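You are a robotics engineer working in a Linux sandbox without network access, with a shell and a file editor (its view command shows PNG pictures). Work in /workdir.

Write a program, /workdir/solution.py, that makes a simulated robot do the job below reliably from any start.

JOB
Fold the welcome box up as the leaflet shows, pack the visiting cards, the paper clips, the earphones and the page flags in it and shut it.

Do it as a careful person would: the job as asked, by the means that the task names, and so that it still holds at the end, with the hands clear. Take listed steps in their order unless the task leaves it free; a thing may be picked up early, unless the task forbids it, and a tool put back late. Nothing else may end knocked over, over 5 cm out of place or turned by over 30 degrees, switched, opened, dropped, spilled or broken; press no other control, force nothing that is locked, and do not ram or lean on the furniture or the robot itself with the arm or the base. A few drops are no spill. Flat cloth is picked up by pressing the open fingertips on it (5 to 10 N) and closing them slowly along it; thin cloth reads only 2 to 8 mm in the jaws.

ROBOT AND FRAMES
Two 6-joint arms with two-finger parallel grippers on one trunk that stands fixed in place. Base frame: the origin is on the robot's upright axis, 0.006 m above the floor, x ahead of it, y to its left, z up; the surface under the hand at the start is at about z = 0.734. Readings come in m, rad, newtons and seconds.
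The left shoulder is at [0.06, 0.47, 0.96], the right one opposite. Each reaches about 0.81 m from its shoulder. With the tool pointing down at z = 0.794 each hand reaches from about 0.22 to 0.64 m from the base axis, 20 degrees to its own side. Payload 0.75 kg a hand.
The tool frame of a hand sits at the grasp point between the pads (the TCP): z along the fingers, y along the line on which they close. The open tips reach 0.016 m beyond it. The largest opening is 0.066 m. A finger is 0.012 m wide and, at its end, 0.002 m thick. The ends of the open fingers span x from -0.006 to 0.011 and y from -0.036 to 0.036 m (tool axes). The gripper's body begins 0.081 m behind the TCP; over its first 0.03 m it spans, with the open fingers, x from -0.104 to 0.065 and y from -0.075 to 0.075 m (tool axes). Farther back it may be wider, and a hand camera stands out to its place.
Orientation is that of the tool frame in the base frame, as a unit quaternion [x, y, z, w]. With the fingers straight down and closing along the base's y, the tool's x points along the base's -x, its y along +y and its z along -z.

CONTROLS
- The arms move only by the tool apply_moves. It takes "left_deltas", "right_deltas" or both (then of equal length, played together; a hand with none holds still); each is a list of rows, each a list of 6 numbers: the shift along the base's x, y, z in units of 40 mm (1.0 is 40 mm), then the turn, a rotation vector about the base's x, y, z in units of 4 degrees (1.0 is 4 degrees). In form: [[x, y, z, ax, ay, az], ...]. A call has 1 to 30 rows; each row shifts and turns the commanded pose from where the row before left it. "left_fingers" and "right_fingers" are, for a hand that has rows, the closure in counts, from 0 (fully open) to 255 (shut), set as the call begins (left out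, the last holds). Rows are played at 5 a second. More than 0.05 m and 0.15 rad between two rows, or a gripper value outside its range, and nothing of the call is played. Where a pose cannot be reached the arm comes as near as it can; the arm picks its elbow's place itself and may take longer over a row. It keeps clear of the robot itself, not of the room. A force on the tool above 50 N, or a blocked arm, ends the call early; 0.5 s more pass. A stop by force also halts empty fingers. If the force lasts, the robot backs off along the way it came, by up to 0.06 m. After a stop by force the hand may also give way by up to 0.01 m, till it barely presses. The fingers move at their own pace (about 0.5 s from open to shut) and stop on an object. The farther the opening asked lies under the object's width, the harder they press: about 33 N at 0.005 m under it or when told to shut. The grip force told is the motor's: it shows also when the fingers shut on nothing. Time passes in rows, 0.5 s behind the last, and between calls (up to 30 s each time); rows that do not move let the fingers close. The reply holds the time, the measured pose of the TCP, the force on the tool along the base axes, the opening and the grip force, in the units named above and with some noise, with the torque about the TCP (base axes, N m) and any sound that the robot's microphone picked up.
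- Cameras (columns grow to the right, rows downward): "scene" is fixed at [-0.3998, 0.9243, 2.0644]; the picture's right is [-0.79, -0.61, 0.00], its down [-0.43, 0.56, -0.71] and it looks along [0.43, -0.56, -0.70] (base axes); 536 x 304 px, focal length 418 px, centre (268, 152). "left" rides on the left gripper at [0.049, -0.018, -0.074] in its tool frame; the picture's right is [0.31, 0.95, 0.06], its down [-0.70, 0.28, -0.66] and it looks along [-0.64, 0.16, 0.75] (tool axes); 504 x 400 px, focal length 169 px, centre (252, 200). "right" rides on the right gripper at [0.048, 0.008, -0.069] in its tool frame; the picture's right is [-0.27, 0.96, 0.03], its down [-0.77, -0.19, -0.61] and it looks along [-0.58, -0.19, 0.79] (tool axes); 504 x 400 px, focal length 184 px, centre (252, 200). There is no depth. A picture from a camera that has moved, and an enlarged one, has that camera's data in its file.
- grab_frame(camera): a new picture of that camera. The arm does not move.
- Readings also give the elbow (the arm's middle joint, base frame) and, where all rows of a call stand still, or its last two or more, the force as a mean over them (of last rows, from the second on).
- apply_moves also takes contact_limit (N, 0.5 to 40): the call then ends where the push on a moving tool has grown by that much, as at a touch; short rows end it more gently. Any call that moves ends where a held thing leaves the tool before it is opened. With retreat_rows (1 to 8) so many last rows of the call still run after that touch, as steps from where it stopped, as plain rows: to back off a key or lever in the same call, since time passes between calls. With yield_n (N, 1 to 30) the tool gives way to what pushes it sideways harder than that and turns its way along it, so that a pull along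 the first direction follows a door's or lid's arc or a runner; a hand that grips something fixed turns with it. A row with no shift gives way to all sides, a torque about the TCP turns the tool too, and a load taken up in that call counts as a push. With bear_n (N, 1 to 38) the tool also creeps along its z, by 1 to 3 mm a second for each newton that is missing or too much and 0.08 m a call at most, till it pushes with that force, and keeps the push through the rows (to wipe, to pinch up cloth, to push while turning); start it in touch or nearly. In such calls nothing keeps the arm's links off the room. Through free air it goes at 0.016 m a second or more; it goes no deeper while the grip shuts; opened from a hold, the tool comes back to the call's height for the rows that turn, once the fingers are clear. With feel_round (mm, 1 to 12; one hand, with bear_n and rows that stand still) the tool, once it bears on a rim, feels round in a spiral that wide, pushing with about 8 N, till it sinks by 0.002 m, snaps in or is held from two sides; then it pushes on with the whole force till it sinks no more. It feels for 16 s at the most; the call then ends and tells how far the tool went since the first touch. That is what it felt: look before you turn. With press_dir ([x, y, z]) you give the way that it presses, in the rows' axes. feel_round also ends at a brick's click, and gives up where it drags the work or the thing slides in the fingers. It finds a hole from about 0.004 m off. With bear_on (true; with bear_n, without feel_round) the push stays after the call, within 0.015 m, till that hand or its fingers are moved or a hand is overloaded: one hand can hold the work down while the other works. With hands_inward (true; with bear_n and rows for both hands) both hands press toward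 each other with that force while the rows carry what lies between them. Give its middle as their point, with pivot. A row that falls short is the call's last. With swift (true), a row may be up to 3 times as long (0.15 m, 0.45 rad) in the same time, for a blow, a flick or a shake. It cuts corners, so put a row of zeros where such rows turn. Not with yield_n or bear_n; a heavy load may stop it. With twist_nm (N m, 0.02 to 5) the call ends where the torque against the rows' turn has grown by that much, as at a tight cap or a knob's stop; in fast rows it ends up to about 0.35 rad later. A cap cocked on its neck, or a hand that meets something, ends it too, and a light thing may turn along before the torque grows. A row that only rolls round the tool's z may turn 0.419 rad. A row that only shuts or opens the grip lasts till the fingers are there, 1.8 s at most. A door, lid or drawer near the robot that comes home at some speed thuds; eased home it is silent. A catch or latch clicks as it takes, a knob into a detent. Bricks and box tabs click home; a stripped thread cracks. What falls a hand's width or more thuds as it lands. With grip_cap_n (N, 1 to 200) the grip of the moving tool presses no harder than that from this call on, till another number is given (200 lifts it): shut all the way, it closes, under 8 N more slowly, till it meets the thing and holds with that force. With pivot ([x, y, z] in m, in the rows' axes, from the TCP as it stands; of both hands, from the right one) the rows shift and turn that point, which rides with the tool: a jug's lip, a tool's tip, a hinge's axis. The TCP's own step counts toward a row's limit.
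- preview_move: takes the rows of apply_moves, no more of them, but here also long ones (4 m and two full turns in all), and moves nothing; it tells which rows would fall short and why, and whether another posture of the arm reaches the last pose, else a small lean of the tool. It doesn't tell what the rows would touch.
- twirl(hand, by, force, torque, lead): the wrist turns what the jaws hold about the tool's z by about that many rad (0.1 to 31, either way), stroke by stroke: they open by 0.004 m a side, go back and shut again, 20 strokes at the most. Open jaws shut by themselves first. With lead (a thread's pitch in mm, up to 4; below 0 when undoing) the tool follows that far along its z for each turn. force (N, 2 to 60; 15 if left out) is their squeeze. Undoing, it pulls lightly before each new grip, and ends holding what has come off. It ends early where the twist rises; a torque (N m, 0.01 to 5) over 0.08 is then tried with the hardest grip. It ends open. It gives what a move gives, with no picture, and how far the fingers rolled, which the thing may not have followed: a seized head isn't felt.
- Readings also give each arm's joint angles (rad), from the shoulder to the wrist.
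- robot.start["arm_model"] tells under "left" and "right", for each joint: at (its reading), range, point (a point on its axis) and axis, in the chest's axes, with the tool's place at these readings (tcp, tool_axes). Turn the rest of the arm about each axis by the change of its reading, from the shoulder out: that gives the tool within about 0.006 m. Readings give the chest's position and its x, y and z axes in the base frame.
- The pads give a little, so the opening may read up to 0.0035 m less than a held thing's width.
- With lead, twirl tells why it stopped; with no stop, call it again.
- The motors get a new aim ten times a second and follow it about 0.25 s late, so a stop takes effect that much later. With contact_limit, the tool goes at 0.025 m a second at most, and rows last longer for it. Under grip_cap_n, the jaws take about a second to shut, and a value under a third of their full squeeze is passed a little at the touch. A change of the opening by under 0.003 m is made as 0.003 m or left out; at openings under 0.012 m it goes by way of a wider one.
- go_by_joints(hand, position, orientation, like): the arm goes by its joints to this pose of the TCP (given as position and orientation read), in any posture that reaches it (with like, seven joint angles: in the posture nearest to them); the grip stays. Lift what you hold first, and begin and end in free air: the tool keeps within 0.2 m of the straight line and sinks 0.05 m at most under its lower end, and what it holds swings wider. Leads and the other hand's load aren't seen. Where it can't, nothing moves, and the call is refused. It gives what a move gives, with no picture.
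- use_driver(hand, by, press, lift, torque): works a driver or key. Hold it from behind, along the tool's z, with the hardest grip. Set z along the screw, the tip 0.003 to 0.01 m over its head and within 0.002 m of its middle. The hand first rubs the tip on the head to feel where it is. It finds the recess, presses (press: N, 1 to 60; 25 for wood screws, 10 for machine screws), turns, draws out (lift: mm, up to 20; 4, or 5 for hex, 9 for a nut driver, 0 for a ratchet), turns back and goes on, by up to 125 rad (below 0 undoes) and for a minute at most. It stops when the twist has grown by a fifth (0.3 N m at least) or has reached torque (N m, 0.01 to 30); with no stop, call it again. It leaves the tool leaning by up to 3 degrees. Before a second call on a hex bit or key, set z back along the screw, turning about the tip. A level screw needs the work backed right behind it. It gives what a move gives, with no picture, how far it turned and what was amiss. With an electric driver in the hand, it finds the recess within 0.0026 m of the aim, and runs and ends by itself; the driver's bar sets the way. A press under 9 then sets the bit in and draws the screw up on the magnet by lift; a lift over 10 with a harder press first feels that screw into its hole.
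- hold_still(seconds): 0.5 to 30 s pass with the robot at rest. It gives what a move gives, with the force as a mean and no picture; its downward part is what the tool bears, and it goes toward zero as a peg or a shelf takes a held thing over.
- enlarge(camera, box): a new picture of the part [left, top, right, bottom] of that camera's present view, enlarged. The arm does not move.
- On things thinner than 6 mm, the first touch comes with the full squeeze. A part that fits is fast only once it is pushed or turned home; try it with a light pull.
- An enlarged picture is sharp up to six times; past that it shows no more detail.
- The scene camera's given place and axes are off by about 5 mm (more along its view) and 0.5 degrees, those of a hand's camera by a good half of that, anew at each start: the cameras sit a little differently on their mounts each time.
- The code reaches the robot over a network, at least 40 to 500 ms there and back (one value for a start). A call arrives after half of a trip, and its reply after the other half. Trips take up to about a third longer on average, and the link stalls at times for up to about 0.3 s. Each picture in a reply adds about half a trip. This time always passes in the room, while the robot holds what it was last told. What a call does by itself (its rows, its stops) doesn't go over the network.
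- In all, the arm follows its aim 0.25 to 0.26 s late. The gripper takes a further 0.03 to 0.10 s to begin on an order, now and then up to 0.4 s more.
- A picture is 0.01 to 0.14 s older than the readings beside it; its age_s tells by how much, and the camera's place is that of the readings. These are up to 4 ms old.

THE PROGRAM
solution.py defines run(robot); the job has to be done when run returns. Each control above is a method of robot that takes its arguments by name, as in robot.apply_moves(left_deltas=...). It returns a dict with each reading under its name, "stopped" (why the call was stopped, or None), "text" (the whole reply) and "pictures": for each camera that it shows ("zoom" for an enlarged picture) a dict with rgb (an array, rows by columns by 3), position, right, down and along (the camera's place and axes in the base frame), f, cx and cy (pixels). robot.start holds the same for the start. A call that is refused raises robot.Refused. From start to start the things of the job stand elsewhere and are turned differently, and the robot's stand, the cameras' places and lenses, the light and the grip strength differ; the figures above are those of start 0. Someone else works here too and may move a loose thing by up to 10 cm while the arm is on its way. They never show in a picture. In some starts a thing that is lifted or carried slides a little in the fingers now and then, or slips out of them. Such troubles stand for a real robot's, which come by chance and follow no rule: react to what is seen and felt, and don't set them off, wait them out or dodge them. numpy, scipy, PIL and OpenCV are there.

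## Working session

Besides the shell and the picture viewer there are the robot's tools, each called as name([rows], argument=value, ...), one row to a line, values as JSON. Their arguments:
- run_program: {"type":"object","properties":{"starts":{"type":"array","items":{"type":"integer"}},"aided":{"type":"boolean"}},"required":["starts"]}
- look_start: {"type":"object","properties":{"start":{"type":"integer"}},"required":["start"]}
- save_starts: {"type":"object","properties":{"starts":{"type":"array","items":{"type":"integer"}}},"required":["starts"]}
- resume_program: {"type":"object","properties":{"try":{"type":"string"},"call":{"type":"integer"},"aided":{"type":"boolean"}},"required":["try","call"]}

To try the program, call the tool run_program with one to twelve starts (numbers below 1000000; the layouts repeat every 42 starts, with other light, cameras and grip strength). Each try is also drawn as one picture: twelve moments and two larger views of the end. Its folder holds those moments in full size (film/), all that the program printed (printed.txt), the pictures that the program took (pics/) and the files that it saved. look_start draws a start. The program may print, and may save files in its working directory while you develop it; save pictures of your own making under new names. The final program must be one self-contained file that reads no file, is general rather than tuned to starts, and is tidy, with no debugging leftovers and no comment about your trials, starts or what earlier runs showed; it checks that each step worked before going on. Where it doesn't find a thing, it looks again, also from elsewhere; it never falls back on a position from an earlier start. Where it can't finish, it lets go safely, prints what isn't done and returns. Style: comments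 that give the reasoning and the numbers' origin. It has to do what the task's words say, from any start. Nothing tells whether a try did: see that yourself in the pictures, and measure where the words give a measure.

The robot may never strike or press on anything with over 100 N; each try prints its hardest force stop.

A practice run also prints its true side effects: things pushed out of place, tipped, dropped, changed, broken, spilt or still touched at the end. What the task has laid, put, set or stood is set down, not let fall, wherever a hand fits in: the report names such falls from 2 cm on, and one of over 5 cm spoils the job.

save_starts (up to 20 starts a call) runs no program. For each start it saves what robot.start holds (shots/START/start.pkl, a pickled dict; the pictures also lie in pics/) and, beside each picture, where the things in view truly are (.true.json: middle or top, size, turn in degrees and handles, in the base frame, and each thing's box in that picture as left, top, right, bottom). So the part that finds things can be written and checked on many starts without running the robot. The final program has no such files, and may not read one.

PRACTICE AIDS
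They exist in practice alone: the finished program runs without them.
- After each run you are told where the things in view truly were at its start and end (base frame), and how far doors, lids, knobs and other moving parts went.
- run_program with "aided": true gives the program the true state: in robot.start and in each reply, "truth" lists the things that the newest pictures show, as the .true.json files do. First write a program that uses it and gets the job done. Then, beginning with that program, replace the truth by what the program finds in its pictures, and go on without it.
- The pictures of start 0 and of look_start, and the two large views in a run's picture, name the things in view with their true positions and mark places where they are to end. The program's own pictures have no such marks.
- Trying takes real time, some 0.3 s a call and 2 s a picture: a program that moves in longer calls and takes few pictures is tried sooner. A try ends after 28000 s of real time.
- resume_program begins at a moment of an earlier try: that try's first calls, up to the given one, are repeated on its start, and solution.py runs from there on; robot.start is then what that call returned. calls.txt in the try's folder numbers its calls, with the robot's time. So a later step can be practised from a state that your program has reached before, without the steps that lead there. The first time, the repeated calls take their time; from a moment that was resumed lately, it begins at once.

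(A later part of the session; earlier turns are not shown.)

```bash
cd /workdir && cat src/a_motion.py
```

```text
import re
from collections import defaultdict, namedtuple
from contextlib import suppress
from itertools import product

import cv2
import numpy as np
from scipy import ndimage, optimize
from scipy.spatial.transform import Rotation

# ======================================================================== geometry
# Lengths are in mm, angles in degrees and forces in N; only joint angles are in rad.

EX, EY, EZ = np.eye(3)
ZERO = np.zeros(3)
norm = np.linalg.norm


class Trouble(Exception):
    """A step has not worked."""


def until(done, attempts, trouble):
    """Yields the attempts one by one for as long as done() is false."""
    for attempt in attempts:
        if done():
            return
        yield attempt
    if not done():
        raise Trouble(trouble)


def unit(vector):
    return np.asarray(vector, float) / norm(vector)


def sin(degrees):
    return np.sin(np.radians(degrees))


def cos(degrees):
    return np.cos(np.radians(degrees))


def spin(vector):
    """The matrix of a rotation vector (rad)."""
    return cv2.Rodrigues(np.asarray(vector, float))[0]


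def spin_of(matrix):
    return Rotation.from_matrix(matrix).as_rotvec()


def turn(axis, degrees):
    return spin(unit(axis) * np.radians(degrees))


def tool(heading, lean_x=0.0, lean_y=0.0):
    """Tool axes: fingers down, tool x toward `heading`, then the hand leaned toward +y and +x."""
    return turn(EY, lean_x) @ turn(EX, -lean_y) @ turn(EZ, heading) @ np.diag([1.0, -1.0, -1.0])


def camera_pose(picture):
    axes = np.transpose([picture[name] for name in ('right', 'down', 'along')])
    return 1000 * np.array(picture['position']), spin(spin_of(axes))


class Frame:
    """A level frame. With `hand` = -1 it is a mirror image, so one set of moves serves both ways round."""

    def __init__(self, origin=ZERO, yaw=0.0, hand=1):
        self.origin, self.yaw, self.hand = np.array(origin, float), yaw, hand
        self.mirror = np.diag([1.0, hand, 1.0])
        self.axes = turn(EZ, yaw) @ self.mirror

    def to_base(self, points):
        return self.origin + np.asarray(points, float) @ self.axes.T

    def from_base(self, points):
        return (points - self.origin) @ self.axes

    def tool_to_base(self, axes):
        return self.axes @ axes @ self.mirror

    def tool_from_base(self, axes):
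        return self.axes.T @ axes @ self.mirror

    def moved(self, x, y, yaw=0.0):
        return Frame(self.to_base([x, y, 0.0]), self.yaw + self.hand * yaw, self.hand)


# ======================================================================== the arms

# Link lengths and joint ranges as in robot.start["arm_model"]; the two arms are mirror images.
SHOULDER = np.array([60.0, -470.0, 960.0])
UPPER_ARM, FOREARM, HAND = np.array([60.0, 0.0, 300.0]), 300.0, 199.7
SHOULDER_END = 1.22
# Each joint acts as a spring (N m / rad) with dry friction. SAG is how far the arm's weight pulls a
# joint from its command (rad / N m), FRICTION how far the command must lead before the joint moves
# (rad, plus a part that grows with the load). All are the slopes of reading against command.
STIFFNESS = np.array([80.0, 265.0, 227.0, 78.0, 37.0, 10.4])
SAG = np.array([0.0, 2.25, 2.7, 24.0, 10.0, 0.0]) / 1000
FRICTION = np.array([5.2, 3.0, 4.0, 2.1, 1.8, 4.9]) / 1000
LOAD_FRICTION = np.array([0.0, 1.2, 1.2, 0.0, 0.0, 0.0]) / 1000
WIDE = 66.0                   # the largest opening
TIPS = (2.0, 0.0, 16.0)       # the middle between the fingertips, in tool axes
FOREMOST = (-4.0, 0.0, 16.0)  # the same between their corners on the side away from the camera


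class Posture:
    """Forward kinematics of one arm (side +1 is the left), with the torques of its own weight."""

    def __init__(self, side, q):
        waist = spin(EZ * q[0])
        upper = waist @ spin(EY * q[1])
        fore = upper @ spin(EY * (q[2] - np.pi / 2))
        rolled = fore @ spin(EX * q[3])
        bent = rolled @ spin(EY * q[4])
        elbow = SHOULDER + upper @ UPPER_ARM
        wrist = elbow + FOREARM * fore[:, 0]
        tcp = wrist + HAND * bent[:, 0]
        mirror = np.diag([1.0, -side, 1.0])
        self.tcp = mirror @ tcp
        self.axes = mirror @ bent @ spin(EX * q[5]) @ spin(EY * np.pi / 2) @ mirror
        self.joint_axes = -side * np.array([EZ, waist[:, 1], waist[:, 1], fore[:, 0], rolled[:, 1], bent[:, 0]]) @ mirror
        self.joint_points = np.array([SHOULDER, SHOULDER, elbow, wrist, wrist, wrist]) @ mirror
        # Upper arm, forearm and hand as point masses (kg); each loads the joints before it.
        masses = (((SHOULDER + elbow) / 2, 0.8, 2), (elbow + 0.45 * (wrist - elbow), 1.1, 3), (wrist + 0.42 * (tcp - wrist), 0.8, 6))
        self.weight = sum(-9.81 * kg * self.levers(mirror @ at)[:, 2] * (np.arange(6) < joints) for at, kg, joints in masses)

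    def levers(self, point):
        """How `point` moves for a turn of each joint (m / rad), and so each joint's torque per N there."""
        return np.cross(self.joint_axes, point - self.joint_points) / 1000


def joint_angles(side, tcp, axes):
    """Inverse kinematics with the elbow up and the wrist bent down; None if out of reach."""
    mirror = np.diag([1.0, -side, 1.0])
    axes = mirror @ axes @ mirror
    wrist = mirror @ tcp - HAND * axes[:, 2] - SHOULDER
    a, b, d = norm(UPPER_ARM), FOREARM, norm(wrist)
    if not abs(a - b) < d < a + b:
        return None
    waist, rise = np.arctan2(wrist[1], wrist[0]), np.arcsin(wrist[2] / d)
    shoulder = np.arctan2(UPPER_ARM[2], UPPER_ARM[0]) - rise - np.arccos((a * a + d * d - b * b) / (2 * a * d))
    slope = rise - np.arccos((b * b + d * d - a * a) / (2 * b * d))
    m = (spin(EZ * waist) @ spin(-EY * slope)).T @ axes @ spin(-EY * np.pi / 2)
    return np.array([waist, shoulder, np.pi / 2 - slope - shoulder,
                     np.arctan2(m[1, 0], -m[2, 0]), np.arccos(min(m[0, 0], 1.0)), np.arctan2(m[0, 1], m[0, 2])])


def strain(side, tcp, axes):
    """How awkward a pose is: 0 if easy; from 1 on, the elbow or the wrist is nearly straight or a joint at its end."""
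    q = joint_angles(side, tcp, axes)
    if q is None:
        return 99.0
    excess = np.array([(1.0 - q[2]) / 0.5, (0.7 - q[4]) / 0.4, (abs(q[3]) - 2.0) / 0.9, (abs(q[5]) - 2.5) / 0.4]).clip(0)
    return (excess ** 2 + excess ** 6).sum() / 2


# A place on a path, in the box's frame: the tool point `tip` is to be at `point` and to press with `force`.
Aim = namedtuple('Aim', 'point axes tip force', defaults=(TIPS, ZERO))


class Arm:
    """One arm: where it truly is, and which commands take it to an aim with a given force.

    The joints are too soft to be told a pose and believed. Every command is therefore the wanted
    joint angles plus the stretch that weight, friction and the wanted force will take from them.
    """

    def __init__(self, rig, name, side):
        self.rig, self.name, self.side = rig, name, side
        # Errors of the readings, found by calibrate(): joint zeros (rad), the joints' unread give
        # under load (rad / N m), the shoulder's place (mm), and the camera's seat (mm, rad).
        self.zero, self.give, self.shift, self.seat = np.zeros(6), np.zeros(6), np.zeros(3), np.zeros(6)
        self.read(rig.robot.start)
        (tcp, axes), camera = self.reading, camera_pose(rig.robot.start['pictures'][name])
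        self.mount = (camera[0] - tcp) @ axes, axes.T @ camera[1]
        self.sent = self.resting_command()[0], tool(180)     # it starts with a command to point straight down
        self.tip, self.way, self.laden = np.array(TIPS), np.zeros(6), False
        self.aim_here()

    def read(self, reply):
        self.reading = 1000 * np.array(reply[self.name + '_position']), Rotation.from_quat(reply[self.name + '_orientation']).as_matrix()
        self.opening = 1000 * reply[self.name + '_opening']
        # The pose is read more finely than the joints, so the joints are taken from it where they agree.
        coarse, fine = np.delete(reply[self.name + '_joint angles'], 2), joint_angles(self.side, *self.reading)
        self.q = fine if fine is not None and abs(fine - coarse).max() < 0.1 else coarse

    def true_pose(self, q=None):
        q = self.q if q is None else q
        posture = Posture(self.side, q + self.zero + self.give * Posture(self.side, q).weight)
        return posture.tcp + self.shift, posture.axes

    def resting_command(self):
        """The command under which the arm stays where it is, as at the start and after a stop."""
        posture = Posture(self.side, self.q - SAG * Posture(self.side, self.q).weight)
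        return posture.tcp, posture.axes

    def aim_here(self):
        (self.tcp, self.axes), self.force, self.q_aim = self.true_pose(), ZERO, self.q

    def where(self):
        """The true place, in the box's frame, of the tool point that was last aimed with."""
        tcp, axes = self.true_pose()
        return self.rig.frame.from_base(tcp + axes @ self.tip)

    def lag(self):
        return self.aim().point - self.where()

    def aim(self):
        frame = self.rig.frame
        return Aim(frame.from_base(self.tcp + self.axes @ self.tip), frame.tool_from_base(self.axes), frame.mirror @ self.tip, self.force @ frame.axes)

    def command(self, way=1.0):
        """The pose to send so that the arm comes to its aim; `way` scales the lead against friction."""
        posture = Posture(self.side, self.q_aim)
        friction = (FRICTION + LOAD_FRICTION * abs(posture.weight)) * self.way * way
        push = posture.levers(posture.tcp + posture.axes @ self.tip) @ self.force / STIFFNESS
        unloaded = self.q_aim - SAG * posture.weight + friction
        # Far out, the push is eased so that the shoulder's command stays within its range.
        stretched = Posture(self.side, unloaded + push * np.clip((SHOULDER_END - unloaded[1]) / max(push[1], 1e-9), 0, 1))
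        return stretched.tcp, stretched.axes

    def follow(self, aims, step=30.0, opening=None, **options):
        self.rig.follow({self: aims}, step, {} if opening is None else {self: opening}, **options)

    def leg(self, aim, step, frame):
        """The straight way to an aim: how many rows it needs, and a function that aims at a part of it."""
        self.tip = frame.mirror @ aim.tip
        point, axes, force = self.tcp + self.axes @ self.tip, self.axes, self.force
        shift, change = frame.to_base(aim.point) - point, frame.axes @ aim.force - force
        swing = spin_of(frame.tool_to_base(aim.axes) @ axes.T)
        # 0.1 rad and 3 N a row leave room under the robot's limits for the added stretch.
        rows = int(np.ceil(max(norm(shift) / step, norm(swing) / 0.1, norm(change) / 3.0, 1)))
        return rows, lambda part: self.set_aim(point + part * shift, spin(part * swing) @ axes, force + part * change)

    def set_aim(self, point, axes, force):
        tcp = point - axes @ self.tip
        q = joint_angles(self.side, tcp - self.shift, axes)
        if q is None:
            raise Trouble('the %s arm cannot reach that far' % self.name)
        q = q - self.zero - self.give * Posture(self.side, q).weight
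        # The lead against friction changes sides once a joint has gone back by an encoder step (1.5 mrad).
        self.way = np.clip(self.way + (q - self.q_aim) / 0.0008, -1, 1)
        self.tcp, self.axes, self.force, self.q_aim = tcp, axes, force, q

    def go(self, axes, *points, tip=TIPS, force=ZERO, **options):
        self.follow([Aim(point, axes, tip, force) for point in points], **options)

    def swing(self, axes, point, tip=TIPS, frame=None, opening=None):
        """Goes through free air with all joints turning evenly, so that the wrist turns the way that it can."""
        frame = frame or self.rig.frame
        axes, tip = frame.tool_to_base(axes), frame.mirror @ tip
        goal = joint_angles(self.side, frame.to_base(point) - axes @ tip, axes)
        if goal is None:
            raise Trouble('the %s arm cannot reach that far' % self.name)
        postures = [Posture(self.side, q) for q in np.linspace(joint_angles(self.side, self.tcp, self.axes), goal, 5)[[1, 2, 3, 4, 4, 4]]]
        self.follow([Aim(posture.tcp + posture.axes @ tip, posture.axes, tip) for posture in postures], 45, opening, frame=Frame())

    def nudge(self, *shifts, force=None, **options):
        """Goes through shifts that count from the present aim."""
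        aim = self.aim()
        force = aim.force if force is None else force
        self.follow([aim._replace(point=aim.point + shift, force=force) for shift in shifts], **options)

    def settle(self, within=2.0):
        """In free air: shakes the friction out of the joints and trims away the error that is left.

        The robot's own commanded pose cannot be read, and it creeps by a mm or so in every long move.
        """
        for _ in range(4):
            self.way = np.where(self.way < 0, -1.0, 1.0)
            self.rig.play({self: [self.command(way) for way in (-0.9, -0.9, 1.0, 1.0)]})
            wanted = Posture(self.side, self.q_aim)
            miss, twist = self.reading[0] - wanted.tcp, spin_of(self.reading[1] @ wanted.axes.T)
            # About 1 mm of a miss is the grain of encoders and motors, so small misses are trimmed by half only.
            gain = 0.5 if norm(miss) < 4 else 0.9
            self.sent = self.sent[0] + gain * miss, spin(0.5 * twist) @ self.sent[1]
            if norm(miss) < within:
                break

    def touch(self, direction=-EZ, reach=8.0):
        """From about 6 mm before a surface, goes on until the tip stays behind its aim; tells whether it did."""
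        direction = unit(direction)
        self.nudge(9 * direction, step=2.0)
        for _ in range(int(reach / 2)):
            if self.lag() @ direction > 2.0:
                return True
            self.nudge(2 * direction, step=1.0)
        return False

    def press(self, force):
        """Presses with this force from where the tip is. No joint moves, so friction opposes the change of force."""
        point, change = self.rig.frame.to_base(self.where()), self.rig.frame.axes @ force - self.force
        self.set_aim(point, self.axes, self.force)
        self.way = np.clip(Posture(self.side, self.q).levers(point) @ change / (STIFFNESS * FRICTION), -1, 1)
        self.nudge(ZERO, force=np.array(force, float))

    def grip(self, newtons):
        """Shuts the fingers with this force at most. A light grip shuts slowly, so it waits until they stand."""
        for _ in range(8):
            before = self.opening
            self.nudge(*[ZERO] * 4, opening=0, grip_cap_n=newtons)
            if before - self.opening < 0.5:
                break
        self.laden = True

    def release(self, opening=WIDE):
        """Opens the fingers. They begin late, so the limit on their force is lifted only afterwards."""
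        self.laden = False
        self.nudge(ZERO, ZERO, ZERO, force=ZERO, opening=opening)
        self.nudge(ZERO, grip_cap_n=200)

    def give_way(self, directions, limit=12.0):
        """Lets the aim follow the tip along these directions, so that the force there is the one asked."""
        free, gone = np.array([unit(d) for d in directions]), ZERO
        for _ in range(7):
            lag = -free.T @ free @ self.lag()
            gone = gone + lag
            if norm(lag) < 0.7 or norm(gone) > limit:
                break
            self.nudge(lag)
        return norm(gone) <= limit

    def push_back(self, push):
        """The holding arm is as soft as the pushing one: it has to answer the push, or the box wanders.

        It answers with 10 N at most, a third of its pressure, so that its own fingers don't slide over the card.
        """
        self.force = np.append(-push * 10 / max(norm(push), 12.5), self.force[2])

    def insist(self, directions, most, within=1.5):
        """Raises the force along these directions, to `most` at most, until the tip is at its aim."""
        free = np.array([unit(d) for d in directions])
        for _ in range(6):
            aim = self.aim()
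            miss = free @ self.lag()
            if norm(miss) < within:
                return True
            levers = Posture(self.side, self.q_aim).levers(self.tcp + self.axes @ self.tip) @ self.rig.frame.axes
            more = free @ np.linalg.inv(levers.T @ (levers / STIFFNESS[:, None])) @ free.T @ miss / 1000
            # Less than 1 N more is lost in friction; more than 3 N at once may overshoot.
            old = free @ aim.force
            new = old + more * np.clip(norm(more), 1.0, 3.0) / norm(more)
            if norm(new) > most:
                if norm(old) > most - 0.1:
                    break
                new *= most / norm(new)
            self.nudge(ZERO, force=aim.force + free.T @ (new - old))
        return False


def blend(start, goal, part):
    """The pose, as place and axes, that lies this part of the way from one pose to another."""
    return start[0] + part * (goal[0] - start[0]), spin(part * spin_of(goal[1] @ start[1].T)) @ start[1]


def in_rows(starts, goals):
    """The way of some arms from one pose each to another, cut into rows: a row may be 50 mm and 0.15 rad long."""
    count = int(1 + max(max(norm(to[0] - at[0]) / 48, norm(spin_of(to[1] @ at[1].T)) / 0.145) for at, to in zip(starts, goals)))
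    return [[blend(at, to, (row + 1) / count) for at, to in zip(starts, goals)] for row in range(count)]


class Rig:
    """The robot: both arms, the frame that they work in, and the arm that holds the box down."""

    def __init__(self, robot):
        self.robot, self.frame, self.holder, self.sounds = robot, Frame(), None, []
        self.arms = Arm(self, 'left', 1), Arm(self, 'right', -1)

    def take(self, reply):
        for arm in self.arms:
            arm.read(reply)
        for line in reply['text'].splitlines():
            if line.startswith('heard:'):
                self.sounds += line[6:].replace(',', ' ').split()

    def wait(self, seconds):
        self.take(self.robot.hold_still(seconds=seconds))

    def follow(self, paths, step=30.0, openings=None, frame=None, **options):
        """Takes some arms through equally many aims each, together, `step` mm a row at most."""
        rows = {arm: [] for arm in [*paths, self.holder] if arm}
        for aims in zip(*paths.values()):
            legs = [arm.leg(aim, step, frame or self.frame) for arm, aim in zip(paths, aims)]
            count = max(length for length, _ in legs)
            for part in np.arange(1, count + 1) / count:
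                for _, aim_at in legs:
                    aim_at(part)
                if self.holder and self.holder not in paths:
                    self.holder.push_back(next(iter(paths)).force[:2])
                for arm in rows:
                    rows[arm].append(arm.command())
        self.play(rows, openings, **options)

    def play(self, rows, openings=None, **options):
        """Sends a list of commanded poses for each of some arms, 30 rows a call."""
        fingers = {arm.name + '_fingers': int(round(255 * (1 - np.clip(width / WIDE, 0, 1)))) for arm, width in (openings or {}).items()}
        path, restarts = [[arm.sent for arm in rows]], 0
        for poses in zip(*rows.values()):
            path += in_rows(path[-1], poses)
        while len(path) > 1:
            deltas = {arm.name + '_deltas': [np.append((to[0] - at[0]) / 40, np.degrees(spin_of(to[1] @ at[1].T)) / 4).tolist()
                                             for at, to in zip(own, own[1:])] for arm, own in zip(rows, zip(*path[:31]))}
            try:
                reply = self.robot.apply_moves(**deltas, **fingers, **options)
            except self.robot.Refused as refusal:
                raise Trouble(refusal) from refusal
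            self.take(reply)
            stop, short = reply['stopped'], re.search(r'(\w+) hand out of reach.*?row (\d+).*short by ([\d.]+) m.*', reply['text'])
            row = int(re.search(r'row (\d+)|$', stop)[1] or 1) if stop else int(short[2]) if short else min(len(path) - 1, 30)
            for arm, before, pose in zip(rows, path[row - 1], path[row]):
                arm.sent = arm.resting_command() if stop else pose
                if short and short[1] == arm.name and not stop:       # the call has ended with this row only partly gone
                    arm.sent = blend(pose, before, min(1000 * float(short[3]) / (norm(pose[0] - before[0]) + 1e-9), 1))
            # Card that springs from between the fingers also counts as a lost load: then the path just goes on.
            lost = bool(stop) and 'left the tool' in stop
            if lost and restarts < 4 and not any(arm.laden for arm in rows):
                here = [arm.sent for arm in rows]
                path, restarts = [here, *in_rows(here, path[row]), *path[row + 1:]], restarts + 1
            elif stop or short:
                for arm in rows:
                    arm.aim_here()
                    arm.laden &= not lost
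                raise Trouble(stop or short[0])
            else:
                path = path[row:]
```

```bash
cd /workdir && cat src/e_pack.py src/f_main.py
```

```text
# ======================================================================== packing

# The hand as boxes in tool axes, from the pictures: the fingers' middle, their rail and the two cameras.
BULK = np.array([[(-20, -20, -35), (23, 20, -25)], [(-18, -75, -98), (20, 75, -72)],
                 [(38, -30, -105), (72, 30, -65)], [(-112, -23, -135), (-36, 23, -95)]])
# The hand may lean about the line on which its jaws close: the pack stays level.
GRIPS = [tool(heading, lean) for heading in (0, 180) for lean in range(-24, 25, 6)]
PADS, PAD_HEIGHT = (2.0, 0.0, 10.0), 12 * EZ      # the fingertips end 6 mm over the table
# The packs lie in one layer, in two rows. The jaws close across the rows, and at the height of the rim a
# finger is 20 mm thick: that sets how near the back and the front wall a pack's face can be put.
ROWS = ('visiting cards', 'page flags'), ('earphones', 'paper clips')
ROW_FACES = {1: 56.0, -1: -52.0}
# A pack's place: on the far (+1) or near `side` of the x where its row's packs meet, at the back (+1) or front `end`.
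Slot = namedtuple('Slot', 'name seam side end')


def discomfort(arm, frame, axes, obstacles):
    """How badly a grip at `frame` suits an arm; from about 1 on, a joint is at its end or the hand touches something."""
    axes = frame.axes @ axes
    tcp = frame.to_base(PAD_HEIGHT) - axes @ PADS
    # The robot's platform ends at x = 185, 80 mm over the table. The leaflet slopes back from x = 570 or
    # farther, and no pack lies more than 50 mm behind its foot.
    x, y, z = frame.origin
    room = [(185, 80), *[(max(570, x - 50) + 0.73 * up, up) for up in (90, 120, 150)]]
    points = (np.vstack([obstacles, [(ahead, y + aside, z + up) for ahead, up in room for aside in range(-120, 121, 20)]]) - tcp) @ axes
    gap = np.maximum(BULK[:, None, 0] - points, points - BULK[:, None, 1]).max(2).min()
    return strain(arm.side, tcp + 40 * EZ, axes) + (max(20 - gap, 0) / 25) ** 3 + axes[2, 0] ** 2


class Packer:
    def __init__(self, rig, eyes):
        self.rig, self.eyes, self.views, self.guesses = rig, eyes, [], {}
        self.slots, self.empty, self.fetched, self.pushed = [], [], {}, set()

    def survey(self, names, across=350):
        """Looks over the table on both sides, and lists for each pack where it may be, the likeliest place first."""
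        self.views = []
        for arm in self.rig.arms:
            for ahead in (140, 40, -60):
                self.eyes.visit(arm, (180, -8 * (ahead > 0), 0.1 * (350 - across)), (ahead, across, 250))
                self.views.append(self.eyes.view(arm))
            self.eyes.park(arm)
        for name in names:
            seen = [find_pack([view], name, Frame([view.place[0] + 110, across * view.arm.side, self.rig.frame.origin[2]]), (170, 260))
                    for view in self.views]
            self.guesses[name] = sorted([pack for pack in seen if pack.score > CONVINCING], key=lambda pack: -pack.score)

    def plan(self, pack, goals):
        """The arm, the grip and the goal (either way round) that suit best, after their discomfort."""
        box = self.rig.frame.to_base(folded(self.eyes.angles, RIM_MARKS)[0, ::3])
        options = []
        for arm in self.rig.arms:
            for axes in GRIPS:
                taking = discomfort(arm, pack.frame, axes, box)
                options += [(taking + discomfort(arm, goal, axes, box), arm, axes, goal)
                            for either in goals if taking < 4 for goal in (either, either.moved(0, 0, 180))]
        return min(options, key=lambda option: option[0], default=(99.0, None, None, None))

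    def take(self, name, goals):
        """Picks a pack up; gives the arm, its grip and the goal that it has chosen."""
        sweeps = [350, 350, 120, 420, 250]
        for _ in range(12):
            if not self.guesses[name]:
                if not sweeps:
                    break
                self.survey([name], sweeps.pop(0))
                continue
            guess, *others = self.guesses[name]
            self.guesses[name] = [pack for pack in others if norm(pack.frame.origin - guess.frame.origin) > 30]
            cost, arm, axes, goal = self.plan(guess, goals)
            if cost > 4:
                continue
            for other in self.rig.arms:
                if other is not arm and abs(other.tcp[1]) < 300:
                    self.eyes.park(other)
            arm.swing(axes, PAD_HEIGHT - 150 * axes[:, 2], PADS, guess.frame, WIDE)
            pack = self.grasp(arm, guess, axes)
            if pack:
                self.guesses[name] = [pack]
                return arm, axes, goal
            arm.nudge((160 - arm.where()[2]) * EZ)
        raise Trouble('the %s could not be picked up' % name)

    def grasp(self, arm, guess, axes):
        """Grips a pack by its sides; gives it as it was last seen if the jaws have stopped at its width."""
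        def look(pack, height, within):
            arm.swing(axes, PAD_HEIGHT + 28 * EZ - height * axes[:, 2], PADS, pack.frame)
            seen = find_pack([self.eyes.view(arm)], pack.name, pack.frame, (20, 20))
            there = max(norm(seen.frame.origin - pack.frame.origin), abs(seen.frame.yaw - pack.frame.yaw)) < within
            return seen if there and seen.score > CONVINCING else None

        # It may be moved at any time, and a finger must not come down on it: so a last look follows from just
        # over it. There the fingers may hide it; then a look from higher up decides.
        pack = look(guess, 60, 25)
        if not (pack and (look(pack, 5, 6) or look(pack, 60, 6))):
            return None
        arm.go(axes, PAD_HEIGHT + 28 * EZ, tip=PADS, frame=pack.frame, opening=pack.size[1] + 16)
        arm.settle(1.2)
        arm.nudge(-28 * EZ, step=5)
        if arm.lag()[2] > -6:       # else a finger stands on the pack
            arm.grip(6)     # a light carton may crack at twice that, and it weighs under 1 N
            if abs(arm.opening - pack.size[1]) < 6:
                return pack
        arm.release()
        return None

    def carry(self, arm, width, over, down, aim_anew):
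        """Takes a gripped pack along the aims `over`, then `down`, and lets go; tells whether it stayed in the fingers."""
        def held():
            return arm.laden and arm.opening > width - 8

        start = arm.aim()
        lifted = start._replace(point=np.append(start.point[:2], over[0].point[2]))
        legs = [lambda: arm.follow([lifted], 10), lambda: arm.swing(over[0].axes, over[0].point, PADS), lambda: arm.follow(over, 15),
                aim_anew, lambda: arm.follow([over[-1], down[0]], 15), lambda: arm.settle(1.2), lambda: arm.follow(down, 4)]
        try:
            while legs and held():
                legs.pop(0)()
        except Trouble:
            if held():      # it must not be let go in the air, so it is put back
                path = [start, lifted, *over]
                for aim in path[np.argmin([norm(aim.point - arm.where()) for aim in path])::-1]:
                    arm.swing(aim.axes, aim.point, PADS)
                raise
        arrived = held()
        arm.release(arm.opening + 4)
        arm.nudge(25 * EZ, step=5)
        if len(legs) < 5:
            arm.follow(over[np.argmin([norm(aim.point - arm.where()) for aim in over])::-1], 20)
        arm.nudge(max(120 - arm.where()[2], 0) * EZ)
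        self.eyes.park(arm)
        return arrived

    def move(self, name, goals, way=None):
        """Brings a pack to one of some goals, unless it slips out of the fingers.

        `way` leads into the box: it gives the places of the pack's foot through free air, each with
        the hand's lean toward its own side, and then those on the way down.
        """
        arm, axes, goal = self.take(name, goals)
        pack, box = self.guesses[name][0], self.rig.frame
        spot, axes = box.from_base(goal.origin), box.tool_from_base(goal.axes @ axes)
        over, down = way(arm, pack) if way else ([(spot + 42 * EZ, 0)], [spot + 42 * EZ, spot - 2 * EZ])
        over = [Aim(foot + PAD_HEIGHT, turn(EX, -lean * arm.side * box.hand) @ axes, PADS) for foot, lean in over]
        down = [Aim(foot + PAD_HEIGHT, axes, PADS) for foot in down]
        # The box may have been shifted while the pack was fetched.
        if self.carry(arm, pack.size[1], over, down, lambda: way and self.eyes.glance(arm)):
            self.guesses[name] = [pack._replace(frame=goal)]

    def clear(self, zones):
        """Sets aside every pack that lies in one of these convex zones of the table."""
        def gap(frame, size):
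            corners = frame.to_base([(x, y, 0) * size / 2 for x in (-1, 0, 1) for y in (-1, 0, 1)])
            return -max(cv2.pointPolygonTest(zone, corner[:2], True) for zone in zones for corner in corners)

        for _ in range(8):
            self.survey(PACKS)
            in_the_way = [found[0] for found in self.guesses.values() if found and gap(found[0].frame, found[0].size) < 25]
            if not in_the_way:
                return
            pack = in_the_way[0]
            side, masks = np.sign(pack.frame.origin[1]), [view.table() for view in self.views]
            # Bare table under the pack and under the open fingers beside it.
            patch = np.array([(x, y, 0) for x in np.linspace(-0.5, 0.5, 15) for y in np.linspace(-0.5, 0.5, 15)]) * (pack.size + [30, 40, 0])
            spots = []
            for spot in (Frame([x, side * y, pack.frame.origin[2]], yaw) for x in range(340, 621, 20) for y in range(290, 431, 20) for yaw in (0, 90)):
                bare = np.max([sample(mask, view.pixels(spot.to_base(patch))[None]) for view, mask in zip(self.views, masks)], axis=0).mean()
                spots.append((20 * (1 - bare) + max(40 - gap(spot, pack.size), 0) / 8 + norm(spot.origin - pack.frame.origin) / 1000, spot))
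            spots.sort(key=lambda spot: spot[0])
            self.move(pack.name, [spot for cost, spot in spots[:8] if cost < spots[0][0] + 0.3])

    def place_in(self, slot, size):
        """The middle of a pack's foot in its slot, in the box's frame."""
        return np.array([slot.seam + slot.side * (size[0] / 2 + 1), ROW_FACES[slot.end] - slot.end * size[1] / 2, CARD])

    def goal_in(self, slot, size):
        return Frame(self.rig.frame.to_base(self.place_in(slot, size)), self.rig.frame.yaw)

    def arrange(self):
        """Gives each pack its slot, the back row first, in the arrangement that suits the arms best."""
        self.survey(PACKS)
        for name in PACKS:
            for across in until(lambda: self.guesses[name], (420, 250, 120), 'the %s are not to be seen' % name):
                self.survey([name], across)
        packs, options = {name: found[0] for name, found in self.guesses.items()}, []
        for rows, *sides in product((ROWS, ROWS[::-1]), (1, -1), (1, -1)):
            slots = []
            for (long, short), side, end in zip(rows, sides, (1, -1)):
                seam = side * (packs[short].size[0] - packs[long].size[0]) / 2
                slots += [Slot(long, seam, side, end), Slot(short, seam, -side, end)]
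            options.append((sum(self.plan(packs[slot.name], [self.goal_in(slot, packs[slot.name].size)])[0] for slot in slots), slots))
        return min(options)[1]

    def put_in(self, slot):
        """Fetches a pack and lowers it into its slot."""
        def way(arm, pack):
            x, y, floor = self.place_in(slot, pack.size)
            wide = x + 5 * slot.side        # it comes down clear of its neighbour
            if slot.end > 0:
                down = [(wide, y - 15, 62), (wide, y - 5, 10), (x, y, floor + 3), (x, y, floor - 2)]
            else:
                # The finger's sloping back slides down the front wall.
                down = [(wide, y - 7, 62), (wide, y - 6, 24), (wide, y - 2, 12), (x, y, floor + 3), (x, y, floor - 2)]
            over = [((wide, down[0][1] - 20, 100), 5)]
            if arm.side == self.rig.frame.hand:
                # The back hand comes over the lid; so high up, it reaches far enough only with a lean.
                top = folded(self.eyes.angles, RIM_MARKS)[0, :, 2].max() + 30
                over = [((wide, 260, top), 0), ((wide, 60, top), 22), ((wide, -15, top - 40), 20), ((wide, min(down[0][1], 0), 110), 6)]
            self.fetched[slot] = pack.size
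            return over, down

        self.pushed.discard(slot)
        self.move(slot.name, [self.goal_in(slot, PACKS[slot.name])], way)

    def push_back(self, arm, slot):
        """Pushes a pack of the back row 13 mm on, squarely with both fingertips, so that a finger fits between the rows."""
        size, axes = self.fetched[slot], tool(270, 0, -20)
        x, face, _ = self.place_in(slot, size) - size[1] / 2 * EY
        arm.swing(axes, (x, face - 15, 100), FOREMOST, opening=size[0] - 25)
        arm.go(axes, (x, face - 12, 12), tip=FOREMOST, step=15)
        arm.settle()
        arm.go(axes, (x, face + 13, 12), tip=FOREMOST, step=3)
        arm.go(axes, (x, face - 5, 15), (x, face - 15, 100), tip=FOREMOST, step=15)
        self.pushed.add(slot)

    def take_stock(self, views):
        """Notes the slots whose packs are not seen in the box, in their place or elsewhere; tells whether all are in."""
        floor = Frame(self.rig.frame.to_base(CARD * EZ), self.rig.frame.yaw)
        # In the box's shadow the print shows less well, but there is also less to mistake for it.
        self.empty = [slot for slot in self.slots if slot not in self.fetched
                      or all(find_pack([view], slot.name, floor, (65, 60)).score < 0.85 * CONVINCING for view in views)]
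        return not self.empty


def run(robot):
    Job(Rig(robot)).do()
```

```bash
cd /workdir && sed -n 1,345p src/d_fold.py
```

```text
# ======================================================================== folding

# A panel as the hand meets it: a point under its hinge, the way from there to its free edge, and how far that is.
Leaf = namedtuple('Leaf', 'name hinge out length')
SIDE_WALLS = [('side', side) for side in (-1, 1)]
BACK_EARS = [('back ear', side) for side in (-1, 1)]
FRONT_WALLS = ['front wall', 'wall top', 'inner wall']
BACK_WALL = Leaf('back wall', 81.5 * EY, EY, 49.1)
LID_HINGE = np.array([0.0, 81.5, 50.6])       # with the back wall upright
WALL_GRIP = np.array([0.0, -78.0, 15.0])      # the fingertips when they hold the finished front wall
ROLL_X = 38.0       # the inner wall is rolled off-centre, which leaves room for the other hand on its top
# Where the back hand presses on the rolled wall. It leans so far toward the robot because the
# robot keeps its two hands apart by their readings, with some 40 mm to spare.
RIDGE, RIDGE_HAND = np.array([-66.0, -76.0, 54.0]), tool(90, -30, 24)
LID_WORK_Y = -105.0     # with the tray slid this far, the back hand reaches behind the lid and the front hand onto it
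FLAP_HAND = tool(270, 0, -45)       # the front hand at the flap


def low_corner(axes, across=0.0):
    """The corner of a fingertip (12 mm wide) that is nearest the table."""
    return TIPS[0] + (6.0 if axes[2, 0] < 0 else -6.0), across, TIPS[2]


def outer_tip(axes, leaf):
    """The low corner of the open finger that is farther from the hinge."""
    return low_corner(axes, WIDE / 2 * np.sign(axes[:, 1] @ leaf.out))


def sweep(arm, leaf, axes, tip, stations, step=5.0):
    """Takes the tip round a hinge; a station is (angle, radius, force toward the hinge, force onward)."""
    aims = []
    for angle, radius, inward, onward in stations:
        spoke, ahead = cos(angle) * leaf.out + sin(angle) * EZ, cos(angle) * EZ - sin(angle) * leaf.out
        aims.append(Aim(leaf.hinge + radius * spoke, axes, tip, onward * ahead - inward * spoke))
    arm.follow(aims, step)
    return ahead


def bearing(angle):
    """The direction that lies this far from upright toward the box's front."""
    return np.array([0.0, -sin(angle), cos(angle)])


class Job:
    """The steps of the job. Each goes by the angles that were last seen, so it can be begun again."""

    def __init__(self, rig):
        self.rig, self.eyes = rig, Eyes(rig)
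        self.angles, self.packer = self.eyes.angles, Packer(rig, self.eyes)
        self.back = self.front = self.home = self.foothold = None

    # ---------------------------------------------------------------- what the steps share

    def end(self, arm):
        return 1 if arm is self.back else -1

    def inspect(self, arm, *creases, y=120):
        """Looks down on the box with a free hand: it creeps under every push, and its creases spring back.

        A list among the creases names two in a row, which are measured together.
        """
        chains = [names if isinstance(names, list) else [names] for names in creases]
        for higher in (0, 30, 60):
            views = []
            for x in (-45, 30):
                arm.swing(tool(180, 0, (14 + higher / 6) * self.end(arm)), (x, (y + higher) * self.end(arm), 170 + higher), opening=WIDE)
                views.append(self.eyes.view(arm))
            seen = self.eyes.track(views, sum(chains, []))
            for names in chains:
                self.eyes.measure(views, names)
            if seen and self.rig.holder and norm((self.rig.holder.where() - self.foothold)[:2]) > 20:
                raise Trouble('the box has slid from under the holding hand')
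            if seen:
                return views
        raise Trouble('the box is not to be seen')

    def hold(self, arm, y, lean, opening=WIDE, flipped=False, x=0.0, newtons=32):
        """Holds the card down at (x, y), with the hand leaning toward its own side, out of the other's way.

        Leaned by 50 degrees, or by 45 if `flipped`, it would rest on a camera instead of its fingertips.
        With a friction of 0.3 at both table and fingers, 32 N stand the other hand's hardest push.
        """
        if self.rig.holder:
            self.let_go(self.rig.holder, 0 if self.rig.holder is arm else 100)
        axes = tool(90 * self.end(arm) * (-1 if flipped else 1), 0, lean * self.end(arm))
        arm.swing(axes, (x, y, 100), low_corner(axes), opening=opening)
        arm.nudge(-91 * EZ)
        arm.settle()
        if not arm.touch():
            raise Trouble('there is no card under the holding hand')
        arm.press(-newtons * EZ)
        self.keep_holding(arm)

    def keep_holding(self, arm):
        self.rig.holder, self.foothold = arm, arm.where()

    def let_go(self, arm, away=100):
        self.rig.holder = None
        arm.nudge(ZERO, 90 * EZ, 110 * EZ + away * self.end(arm) * EY, force=ZERO)

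    def pry(self, arm, leaf, axes, least=9, push=15, lift=4, y=120):
        """Bends a flat panel up by `least` degrees or more, so that a fingertip fits under its edge.

        No tip slides under 3 mm card. But a pad pressed on the card's edge takes it along by friction,
        and a crease bent by 40 degrees keeps about 12.
        """
        tip = outer_tip(axes, leaf)
        # The tip has to land close by: it sticks on the table, and over a long slide it jumps the edge.
        for gap in until(lambda: self.angles[leaf.name] >= least, (3, 4.5, 2, 3, 6, 3), 'a panel would not come off the table'):
            spot, before = leaf.hinge + (leaf.length + gap) * leaf.out, self.rig.frame
            arm.swing(axes, spot + 80 * EZ, tip, opening=WIDE)
            arm.nudge(-74 * EZ)
            arm.settle()
            # The blank may overhang the table, and then there is nothing to rest the tip on.
            rest = -4 * EZ if arm.touch(reach=4) else ZERO
            arm.go(axes, spot + max(arm.where()[2], -1.5) * EZ, tip=tip, force=rest)
            arm.nudge(-2 * leaf.out, force=rest - 7 * leaf.out)
            arm.give_way([leaf.out])
            if (spot - arm.where()) @ leaf.out < gap + 8:
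                arm.nudge(ZERO, force=rest / 2 - push * leaf.out)
                felt = leaf._replace(hinge=arm.where() - leaf.length * leaf.out)
                # A crease resists most at about 20 degrees and then gives, so the push eases off from there.
                sweep(arm, felt, axes, tip, [(10, leaf.length, push, lift), (28, leaf.length, push, lift + 1),
                                             (40, leaf.length, 0.8 * push, lift), (40, leaf.length, 0.8 * push, lift),
                                             (35, leaf.length + 8, 0, 0)], 4)
            else:
                arm.go(axes, spot + 8 * leaf.out + 5 * EZ, tip=tip)
            arm.nudge(70 * EZ + 30 * self.end(arm) * EY)
            self.angles[leaf.name] = 20
            self.inspect(arm, leaf.name, y=y)
            # If the box has slid, the push was too hard; otherwise the pad has slipped and needs more.
            push += -2 if norm(self.rig.frame.to_base(spot) - before.to_base(spot)) > 6 else 2

    def fold(self, arm, leaf, axes, over, y=120):
        """Folds a pried panel to `over` degrees and holds it there; the crease keeps 0.7 of what exceeds 22."""
        tip, edge, radius = outer_tip(axes, leaf), leaf.length, leaf.length - 10
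        arm.swing(axes, leaf.hinge + (edge + 5) * leaf.out + 80 * EZ, tip, opening=WIDE)
        arm.nudge(-76 * EZ)
        arm.settle(1.2)
        # Only a low edge has to be wedged up with a push.
        wedge = np.interp(self.angles[leaf.name], (15, 30), (1, 0))
        sweep(arm, leaf, axes, tip, [(4, edge - 5, 3 * wedge, 0), (15, edge - 5, 5 * wedge, 3), (30, edge - 7, 4 * wedge, 4), (45, radius, 1, 4)], 4)
        ahead = sweep(arm, leaf, axes, tip, [(angle, radius, 0, 3) for angle in [*np.arange(60, over - 5, 15), over]])
        arm.insist([ahead], 6, within=3)
        self.rig.wait(15)       # the crease goes on setting for about that long
        sweep(arm, leaf, axes, tip, [(over - 20, radius + 4, 0, 0), (min(over - 20, 110), edge, 0, 0), (80, edge + 8, 0, 0)], 10)
        arm.go(axes, leaf.hinge + 15 * leaf.out + 90 * EZ, tip=tip)
        self.angles[leaf.name] = 0.7 * (over - 18)
        self.inspect(arm, leaf.name, y=y)

    # ---------------------------------------------------------------- making ready

    def look(self):
        self.eyes.find_blank()
        self.eyes.calibrate()
        frame = self.rig.frame
        self.back, self.front = self.rig.arms[::frame.hand]
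        self.home = Frame([WORK_X, 0, frame.origin[2]], 0, frame.hand)

    def make_room(self):
        """Clears the parts of the table that the blank passes over on its way to the work place."""
        swept = [np.float32([frame.to_base(panel.outline)[:, :2] for frame in (self.rig.frame, self.home)]) for panel in BLANK.values()]
        self.packer.clear([cv2.convexHull(corners.reshape(-1, 2)) for corners in swept])

    def drag(self, within=8):
        """Slides the flat blank to the work place, with the corners of the fingertips in its two slots.

        Pressing on the card is not enough: it may cling to the table more than to the fingers.
        """
        rig, arm, slots = self.rig, self.front, np.array([0.0, -75.3, 1.0])

        def there():
            return norm(rig.frame.origin - self.home.origin) < within and abs(rig.frame.yaw) < 0.3 * within

        for _ in until(there, range(6), 'the blank could not be slid to the work place'):
            if rig.holder:
                self.let_go(rig.holder)
            self.eyes.park(self.back)
            start = rig.frame
            shift, yaw = start.from_base(self.home.origin), -start.yaw * start.hand
            way = [start.moved(*part * shift[:2], part * yaw) for part in np.linspace(0, 1, 5)]
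            axes = min((tool(heading, 0, lean) for heading in (90, 270) for lean in (-36, -25, 25)), key=lambda axes: max(
                strain(arm.side, frame.to_base(slots - 16 * axes[:, 2]), frame.tool_to_base(axes)) for frame in way))
            arm.swing(axes, slots + 60 * EZ, low_corner(axes), opening=WIDE)
            arm.nudge(-53 * EZ)
            arm.settle(1.2)
            arm.touch()
            arm.press(-6 * EZ)
            arm.grip(12)      # squeezed hard from edge to edge, card may buckle
            if arm.opening > 54:        # the card between the slots is 59 mm wide
                held = arm.where()
                with suppress(Trouble):     # if the blank slips out, the look afterwards shows where it lies
                    arm.follow([Aim(frame.to_base(held + 5 * EZ), frame.tool_to_base(axes), low_corner(axes)) for frame in way], 5, frame=Frame())
                rig.frame = min(way[::-1], key=lambda frame: norm(frame.to_base(held) - start.to_base(arm.where())))
                arm.nudge(-4 * EZ)
            arm.release()
            arm.nudge(20 * EZ, 60 * EZ)
            self.inspect(arm, y=60)

    # ---------------------------------------------------------------- leaflet 2 and 3: sides and ears

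    def fold_sides(self):
        arm = self.back
        grips = [(Leaf(('side', side), np.array([86.5 * side, 55, 0]), side * EX, 49.3), tool(90, 10 * side, 23 + 13 * side)) for side in (-1, 1)]
        for least in until(lambda: min(self.angles[name] for name in SIDE_WALLS) > 64, (9, 14, 18), 'a side would not stay up'):
            self.drag(20)
            for leaf, axes in grips:
                if self.angles[leaf.name] < least:
                    # Prying pushes hard: unless it is held on the line of the push, the blank turns away.
                    self.hold(self.front, 50, 40, 0, x=-25 * leaf.out[0])
                    self.inspect(arm, y=190)
                    self.pry(arm, leaf, axes, least, y=190)
            self.hold(self.front, -52, 45, newtons=24)
            self.inspect(arm)
            for leaf, axes in grips:
                if self.angles[leaf.name] < 74:
                    self.fold(arm, leaf, axes, 132)       # at 135 the ears meet the flat walls

    def fold_ear(self, arm, side, over):
        """Turns an ear in round its upright crease.

        Pushed at its top, the ear would lean the side wall in and jam on the table. So the flat inner face of
        one finger starts it low down, and the hand then turns so that the finger's edge takes it on.
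        """
        end = self.end(arm)

        def axes(angle):
            return tool(end * (90 + side * np.clip(15 + angle / 2, 0, 45)), 10 * side * np.clip(1.5 - angle / 90, 0, 1),
                        end * (28 if side > 0 else 8 + angle / 10))

        def station(angle, radius, height, across=15):
            return Aim((side * (90 - radius * sin(angle)), end * (78 + radius * cos(angle)), height), axes(angle), (3, across * side * end, 16))

        tip = 3, WIDE / 2 * side * end, 16
        arm.swing(axes(-30), (126 * side, 122 * end, 90), tip, opening=WIDE)
        arm.go(axes(-30), (124 * side, 122 * end, 35), (116 * side, 122 * end, 14), tip=tip)
        arm.settle()
        arm.follow([station(-5, 44, 13, WIDE / 2)], 8)
        arm.follow([station(angle, 44 + angle / 22, 13 + angle / 12) for angle in [*range(20, over, 14), over]], 8, opening=30)
        self.rig.wait(12)
        arm.follow([station(over - 30, 48, 28), station(75, 46, 35), station(70, 44, 90)], 15)

    def hold_for_ears(self, arm):
        if arm is self.front:
            self.hold(self.back, 30, 38, 0)
        elif self.angles['front wall'] < 20:
            self.hold(self.front, -52, 45, newtons=24)
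        else:       # over the raised front wall the hand has to stand steeper
            self.hold(self.front, -25, 26, flipped=True)
        self.inspect(arm)

    def fold_ears(self):
        """The ears have to rest about square: one that stands out comes down on its wall and jams it."""
        for arm, kind in ((self.back, 'back ear'), (self.front, 'front ear')):
            for side in (-1, 1):
                for over in until(lambda: self.angles[kind, side] > 81, (140, 146, 150), 'an ear would not stay in'):
                    if self.rig.holder in (None, arm):
                        self.hold_for_ears(arm)
                    self.fold_ear(arm, side, over)
                    self.angles[kind, side] = 0.7 * (over - 14)
                    self.inspect(arm, ('side', side), (kind, side))

    # ---------------------------------------------------------------- leaflet 4 and 5: the double front wall

    def push_wall_upright(self, y, push):
        """From under the inner wall, spreads the fingers till the lower one holds the front wall's outside at `y`.

        Pushed at the far end alone, the weak crease at the wall's top would bend instead of the one at its foot.
        """
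        arm = self.front
        # The fingers open at once, so they do it in steps: else the upper one would jump the inner wall's edge.
        for point, lean, opening in (((-142, 60), 40, 16), ((-130, 67), 50, 33), ((-115, 72), 60, 50), ((-95, 76), 66, 50)):
            arm.go(tool(180, 0, -lean), (ROLL_X, *point), tip=(3, opening / 2, 16), force=2 * EY, step=5, opening=opening)
        arm.go(tool(180, 0, -66), (ROLL_X, y, 39), tip=(3, -25, 16), force=push * EY, step=4)
        arm.insist([EY], 13, within=2.5)

    def raise_front_wall(self):
        arm, axes = self.front, tool(180, 0, -30)
        for least in until(lambda: self.angles['front wall'] > 33, (9, 14, 18), 'the front wall would not come up'):
            if self.rig.holder is not self.back:
                self.hold(self.back, 30, 38, 0)
                self.inspect(arm)
            self.pry(arm, Leaf('wall top', -112 * EY, -EY, 72.3), tool(180, 0, -12), least, push=10, lift=2)
            arm.swing(axes, (ROLL_X, -205, 50), opening=0)
            arm.go(axes, (ROLL_X, -195, 3))
            arm.settle(1.5)
            sweep(arm, Leaf('front wall', np.array([ROLL_X, -81.6, 0.0]), -EY, 102.7), axes, TIPS, [(2, 98, 2, 0), (15, 96, 3, 2), (30, 91, 2, 2)])
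            self.push_wall_upright(-81, 6)
            self.rig.wait(12)
            arm.nudge(-50 * EY, -90 * EY + 40 * EZ, force=ZERO, step=10)
            self.angles.update({'front wall': 52, 'wall top': 23, 'inner wall': 5})
            self.let_go(self.back, 40)
            self.inspect(arm, 'front wall')

    def pin_ears(self):
        """Lays one finger on each back ear; drawn together, the ears hold both sides upright and the box down."""
        arm, axes, flank = self.back, tool(90, 0, 58), (22.4, 0, -29)
        arm.swing(axes, (0, 80, 110), flank, opening=WIDE)
        arm.nudge(-44 * EZ)
        arm.settle()
        arm.go(axes, (0, 80, 49), tip=flank, force=(0, -1, -8), step=3)
        # Until the ears stand on the base, a hard push wedges them apart and they swing out.
        for opening in (60, 54, 49, 44, 38):
            arm.go(axes, (0, 75 + opening / 15, arm.where()[2] - 2), tip=flank, force=(0, -1, -12), step=3, opening=opening)
        # The ears turn on their creases, so only the table's friction keeps the box from sliding.
        arm.press((0, -1, -27))
        if not 32 < arm.where()[2] < 43:        # 38 with the sides upright
            raise Trouble('the fingers have missed the back ears')
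        self.keep_holding(arm)

    def roll_inner_wall(self):
        """One finger holds the front wall up from outside while the other turns the inner wall over the ears."""
        arm, wall = self.front, 86
        ridge = np.array([ROLL_X, -81.6, CARD / 2]) + 49.3 * bearing(90 - wall)
        arm.go(tool(180, 0, -40), (ROLL_X, -185, 55))
        self.push_wall_upright(ridge[1] - 1, 3)
        # The bends of the two top creases, and a lean that keeps the outer finger below the wall's top.
        for top, inner, lean in ((42, 13, 53), (60, 15, 38), (77, 15, 26), (90, 20, 20), (92, 38, 14), (92, 53, 8), (92, 64, 5)):
            ahead = bearing(-wall - top - inner)
            point = ridge + 6.5 * bearing(90 - wall - top) + 35 * bearing(90 - wall - top - inner) - 2 * ahead
            opening = (point[1] - ridge[1] + 2.5) / cos(lean)
            arm.go(tool(180, 0, -lean), point, tip=(3, opening / 2, 16), force=3 * ahead + 2 * EY, step=4, opening=opening)
            if not arm.insist([EY, EZ], 11, within=3) and norm(arm.lag()) > 16:
                raise Trouble('the inner wall has jammed')

    def pinch_walls(self):
        arm = self.front

        def tilt(angle, y, **options):
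            arm.go(tool(180, 0, -angle), *[(ROLL_X, y, np.clip(arm.where()[2], 5, 12))] * 5, force=-3 * EZ, **options)

        for _ in range(6):
            for down in range(10, 28, 3):
                arm.go(tool(180, 0, -4), (ROLL_X, -73, np.clip(arm.where()[2] - 2, 8, 22)), force=-down * EZ, step=3, opening=23)
                if arm.where()[2] < 10:
                    break
            tilt(-3, -74)
            tilt(-3, -76, opening=0)
            for angle in (2, 6, 9, 2):
                tilt(angle, -78)
                if 6 < arm.opening < 9.5 and arm.where()[2] < 14:
                    arm.go(tool(180), arm.where(), force=-8 * EZ)
                    self.rig.frame = self.rig.frame.moved(0, arm.where()[1] + 78.4)
```

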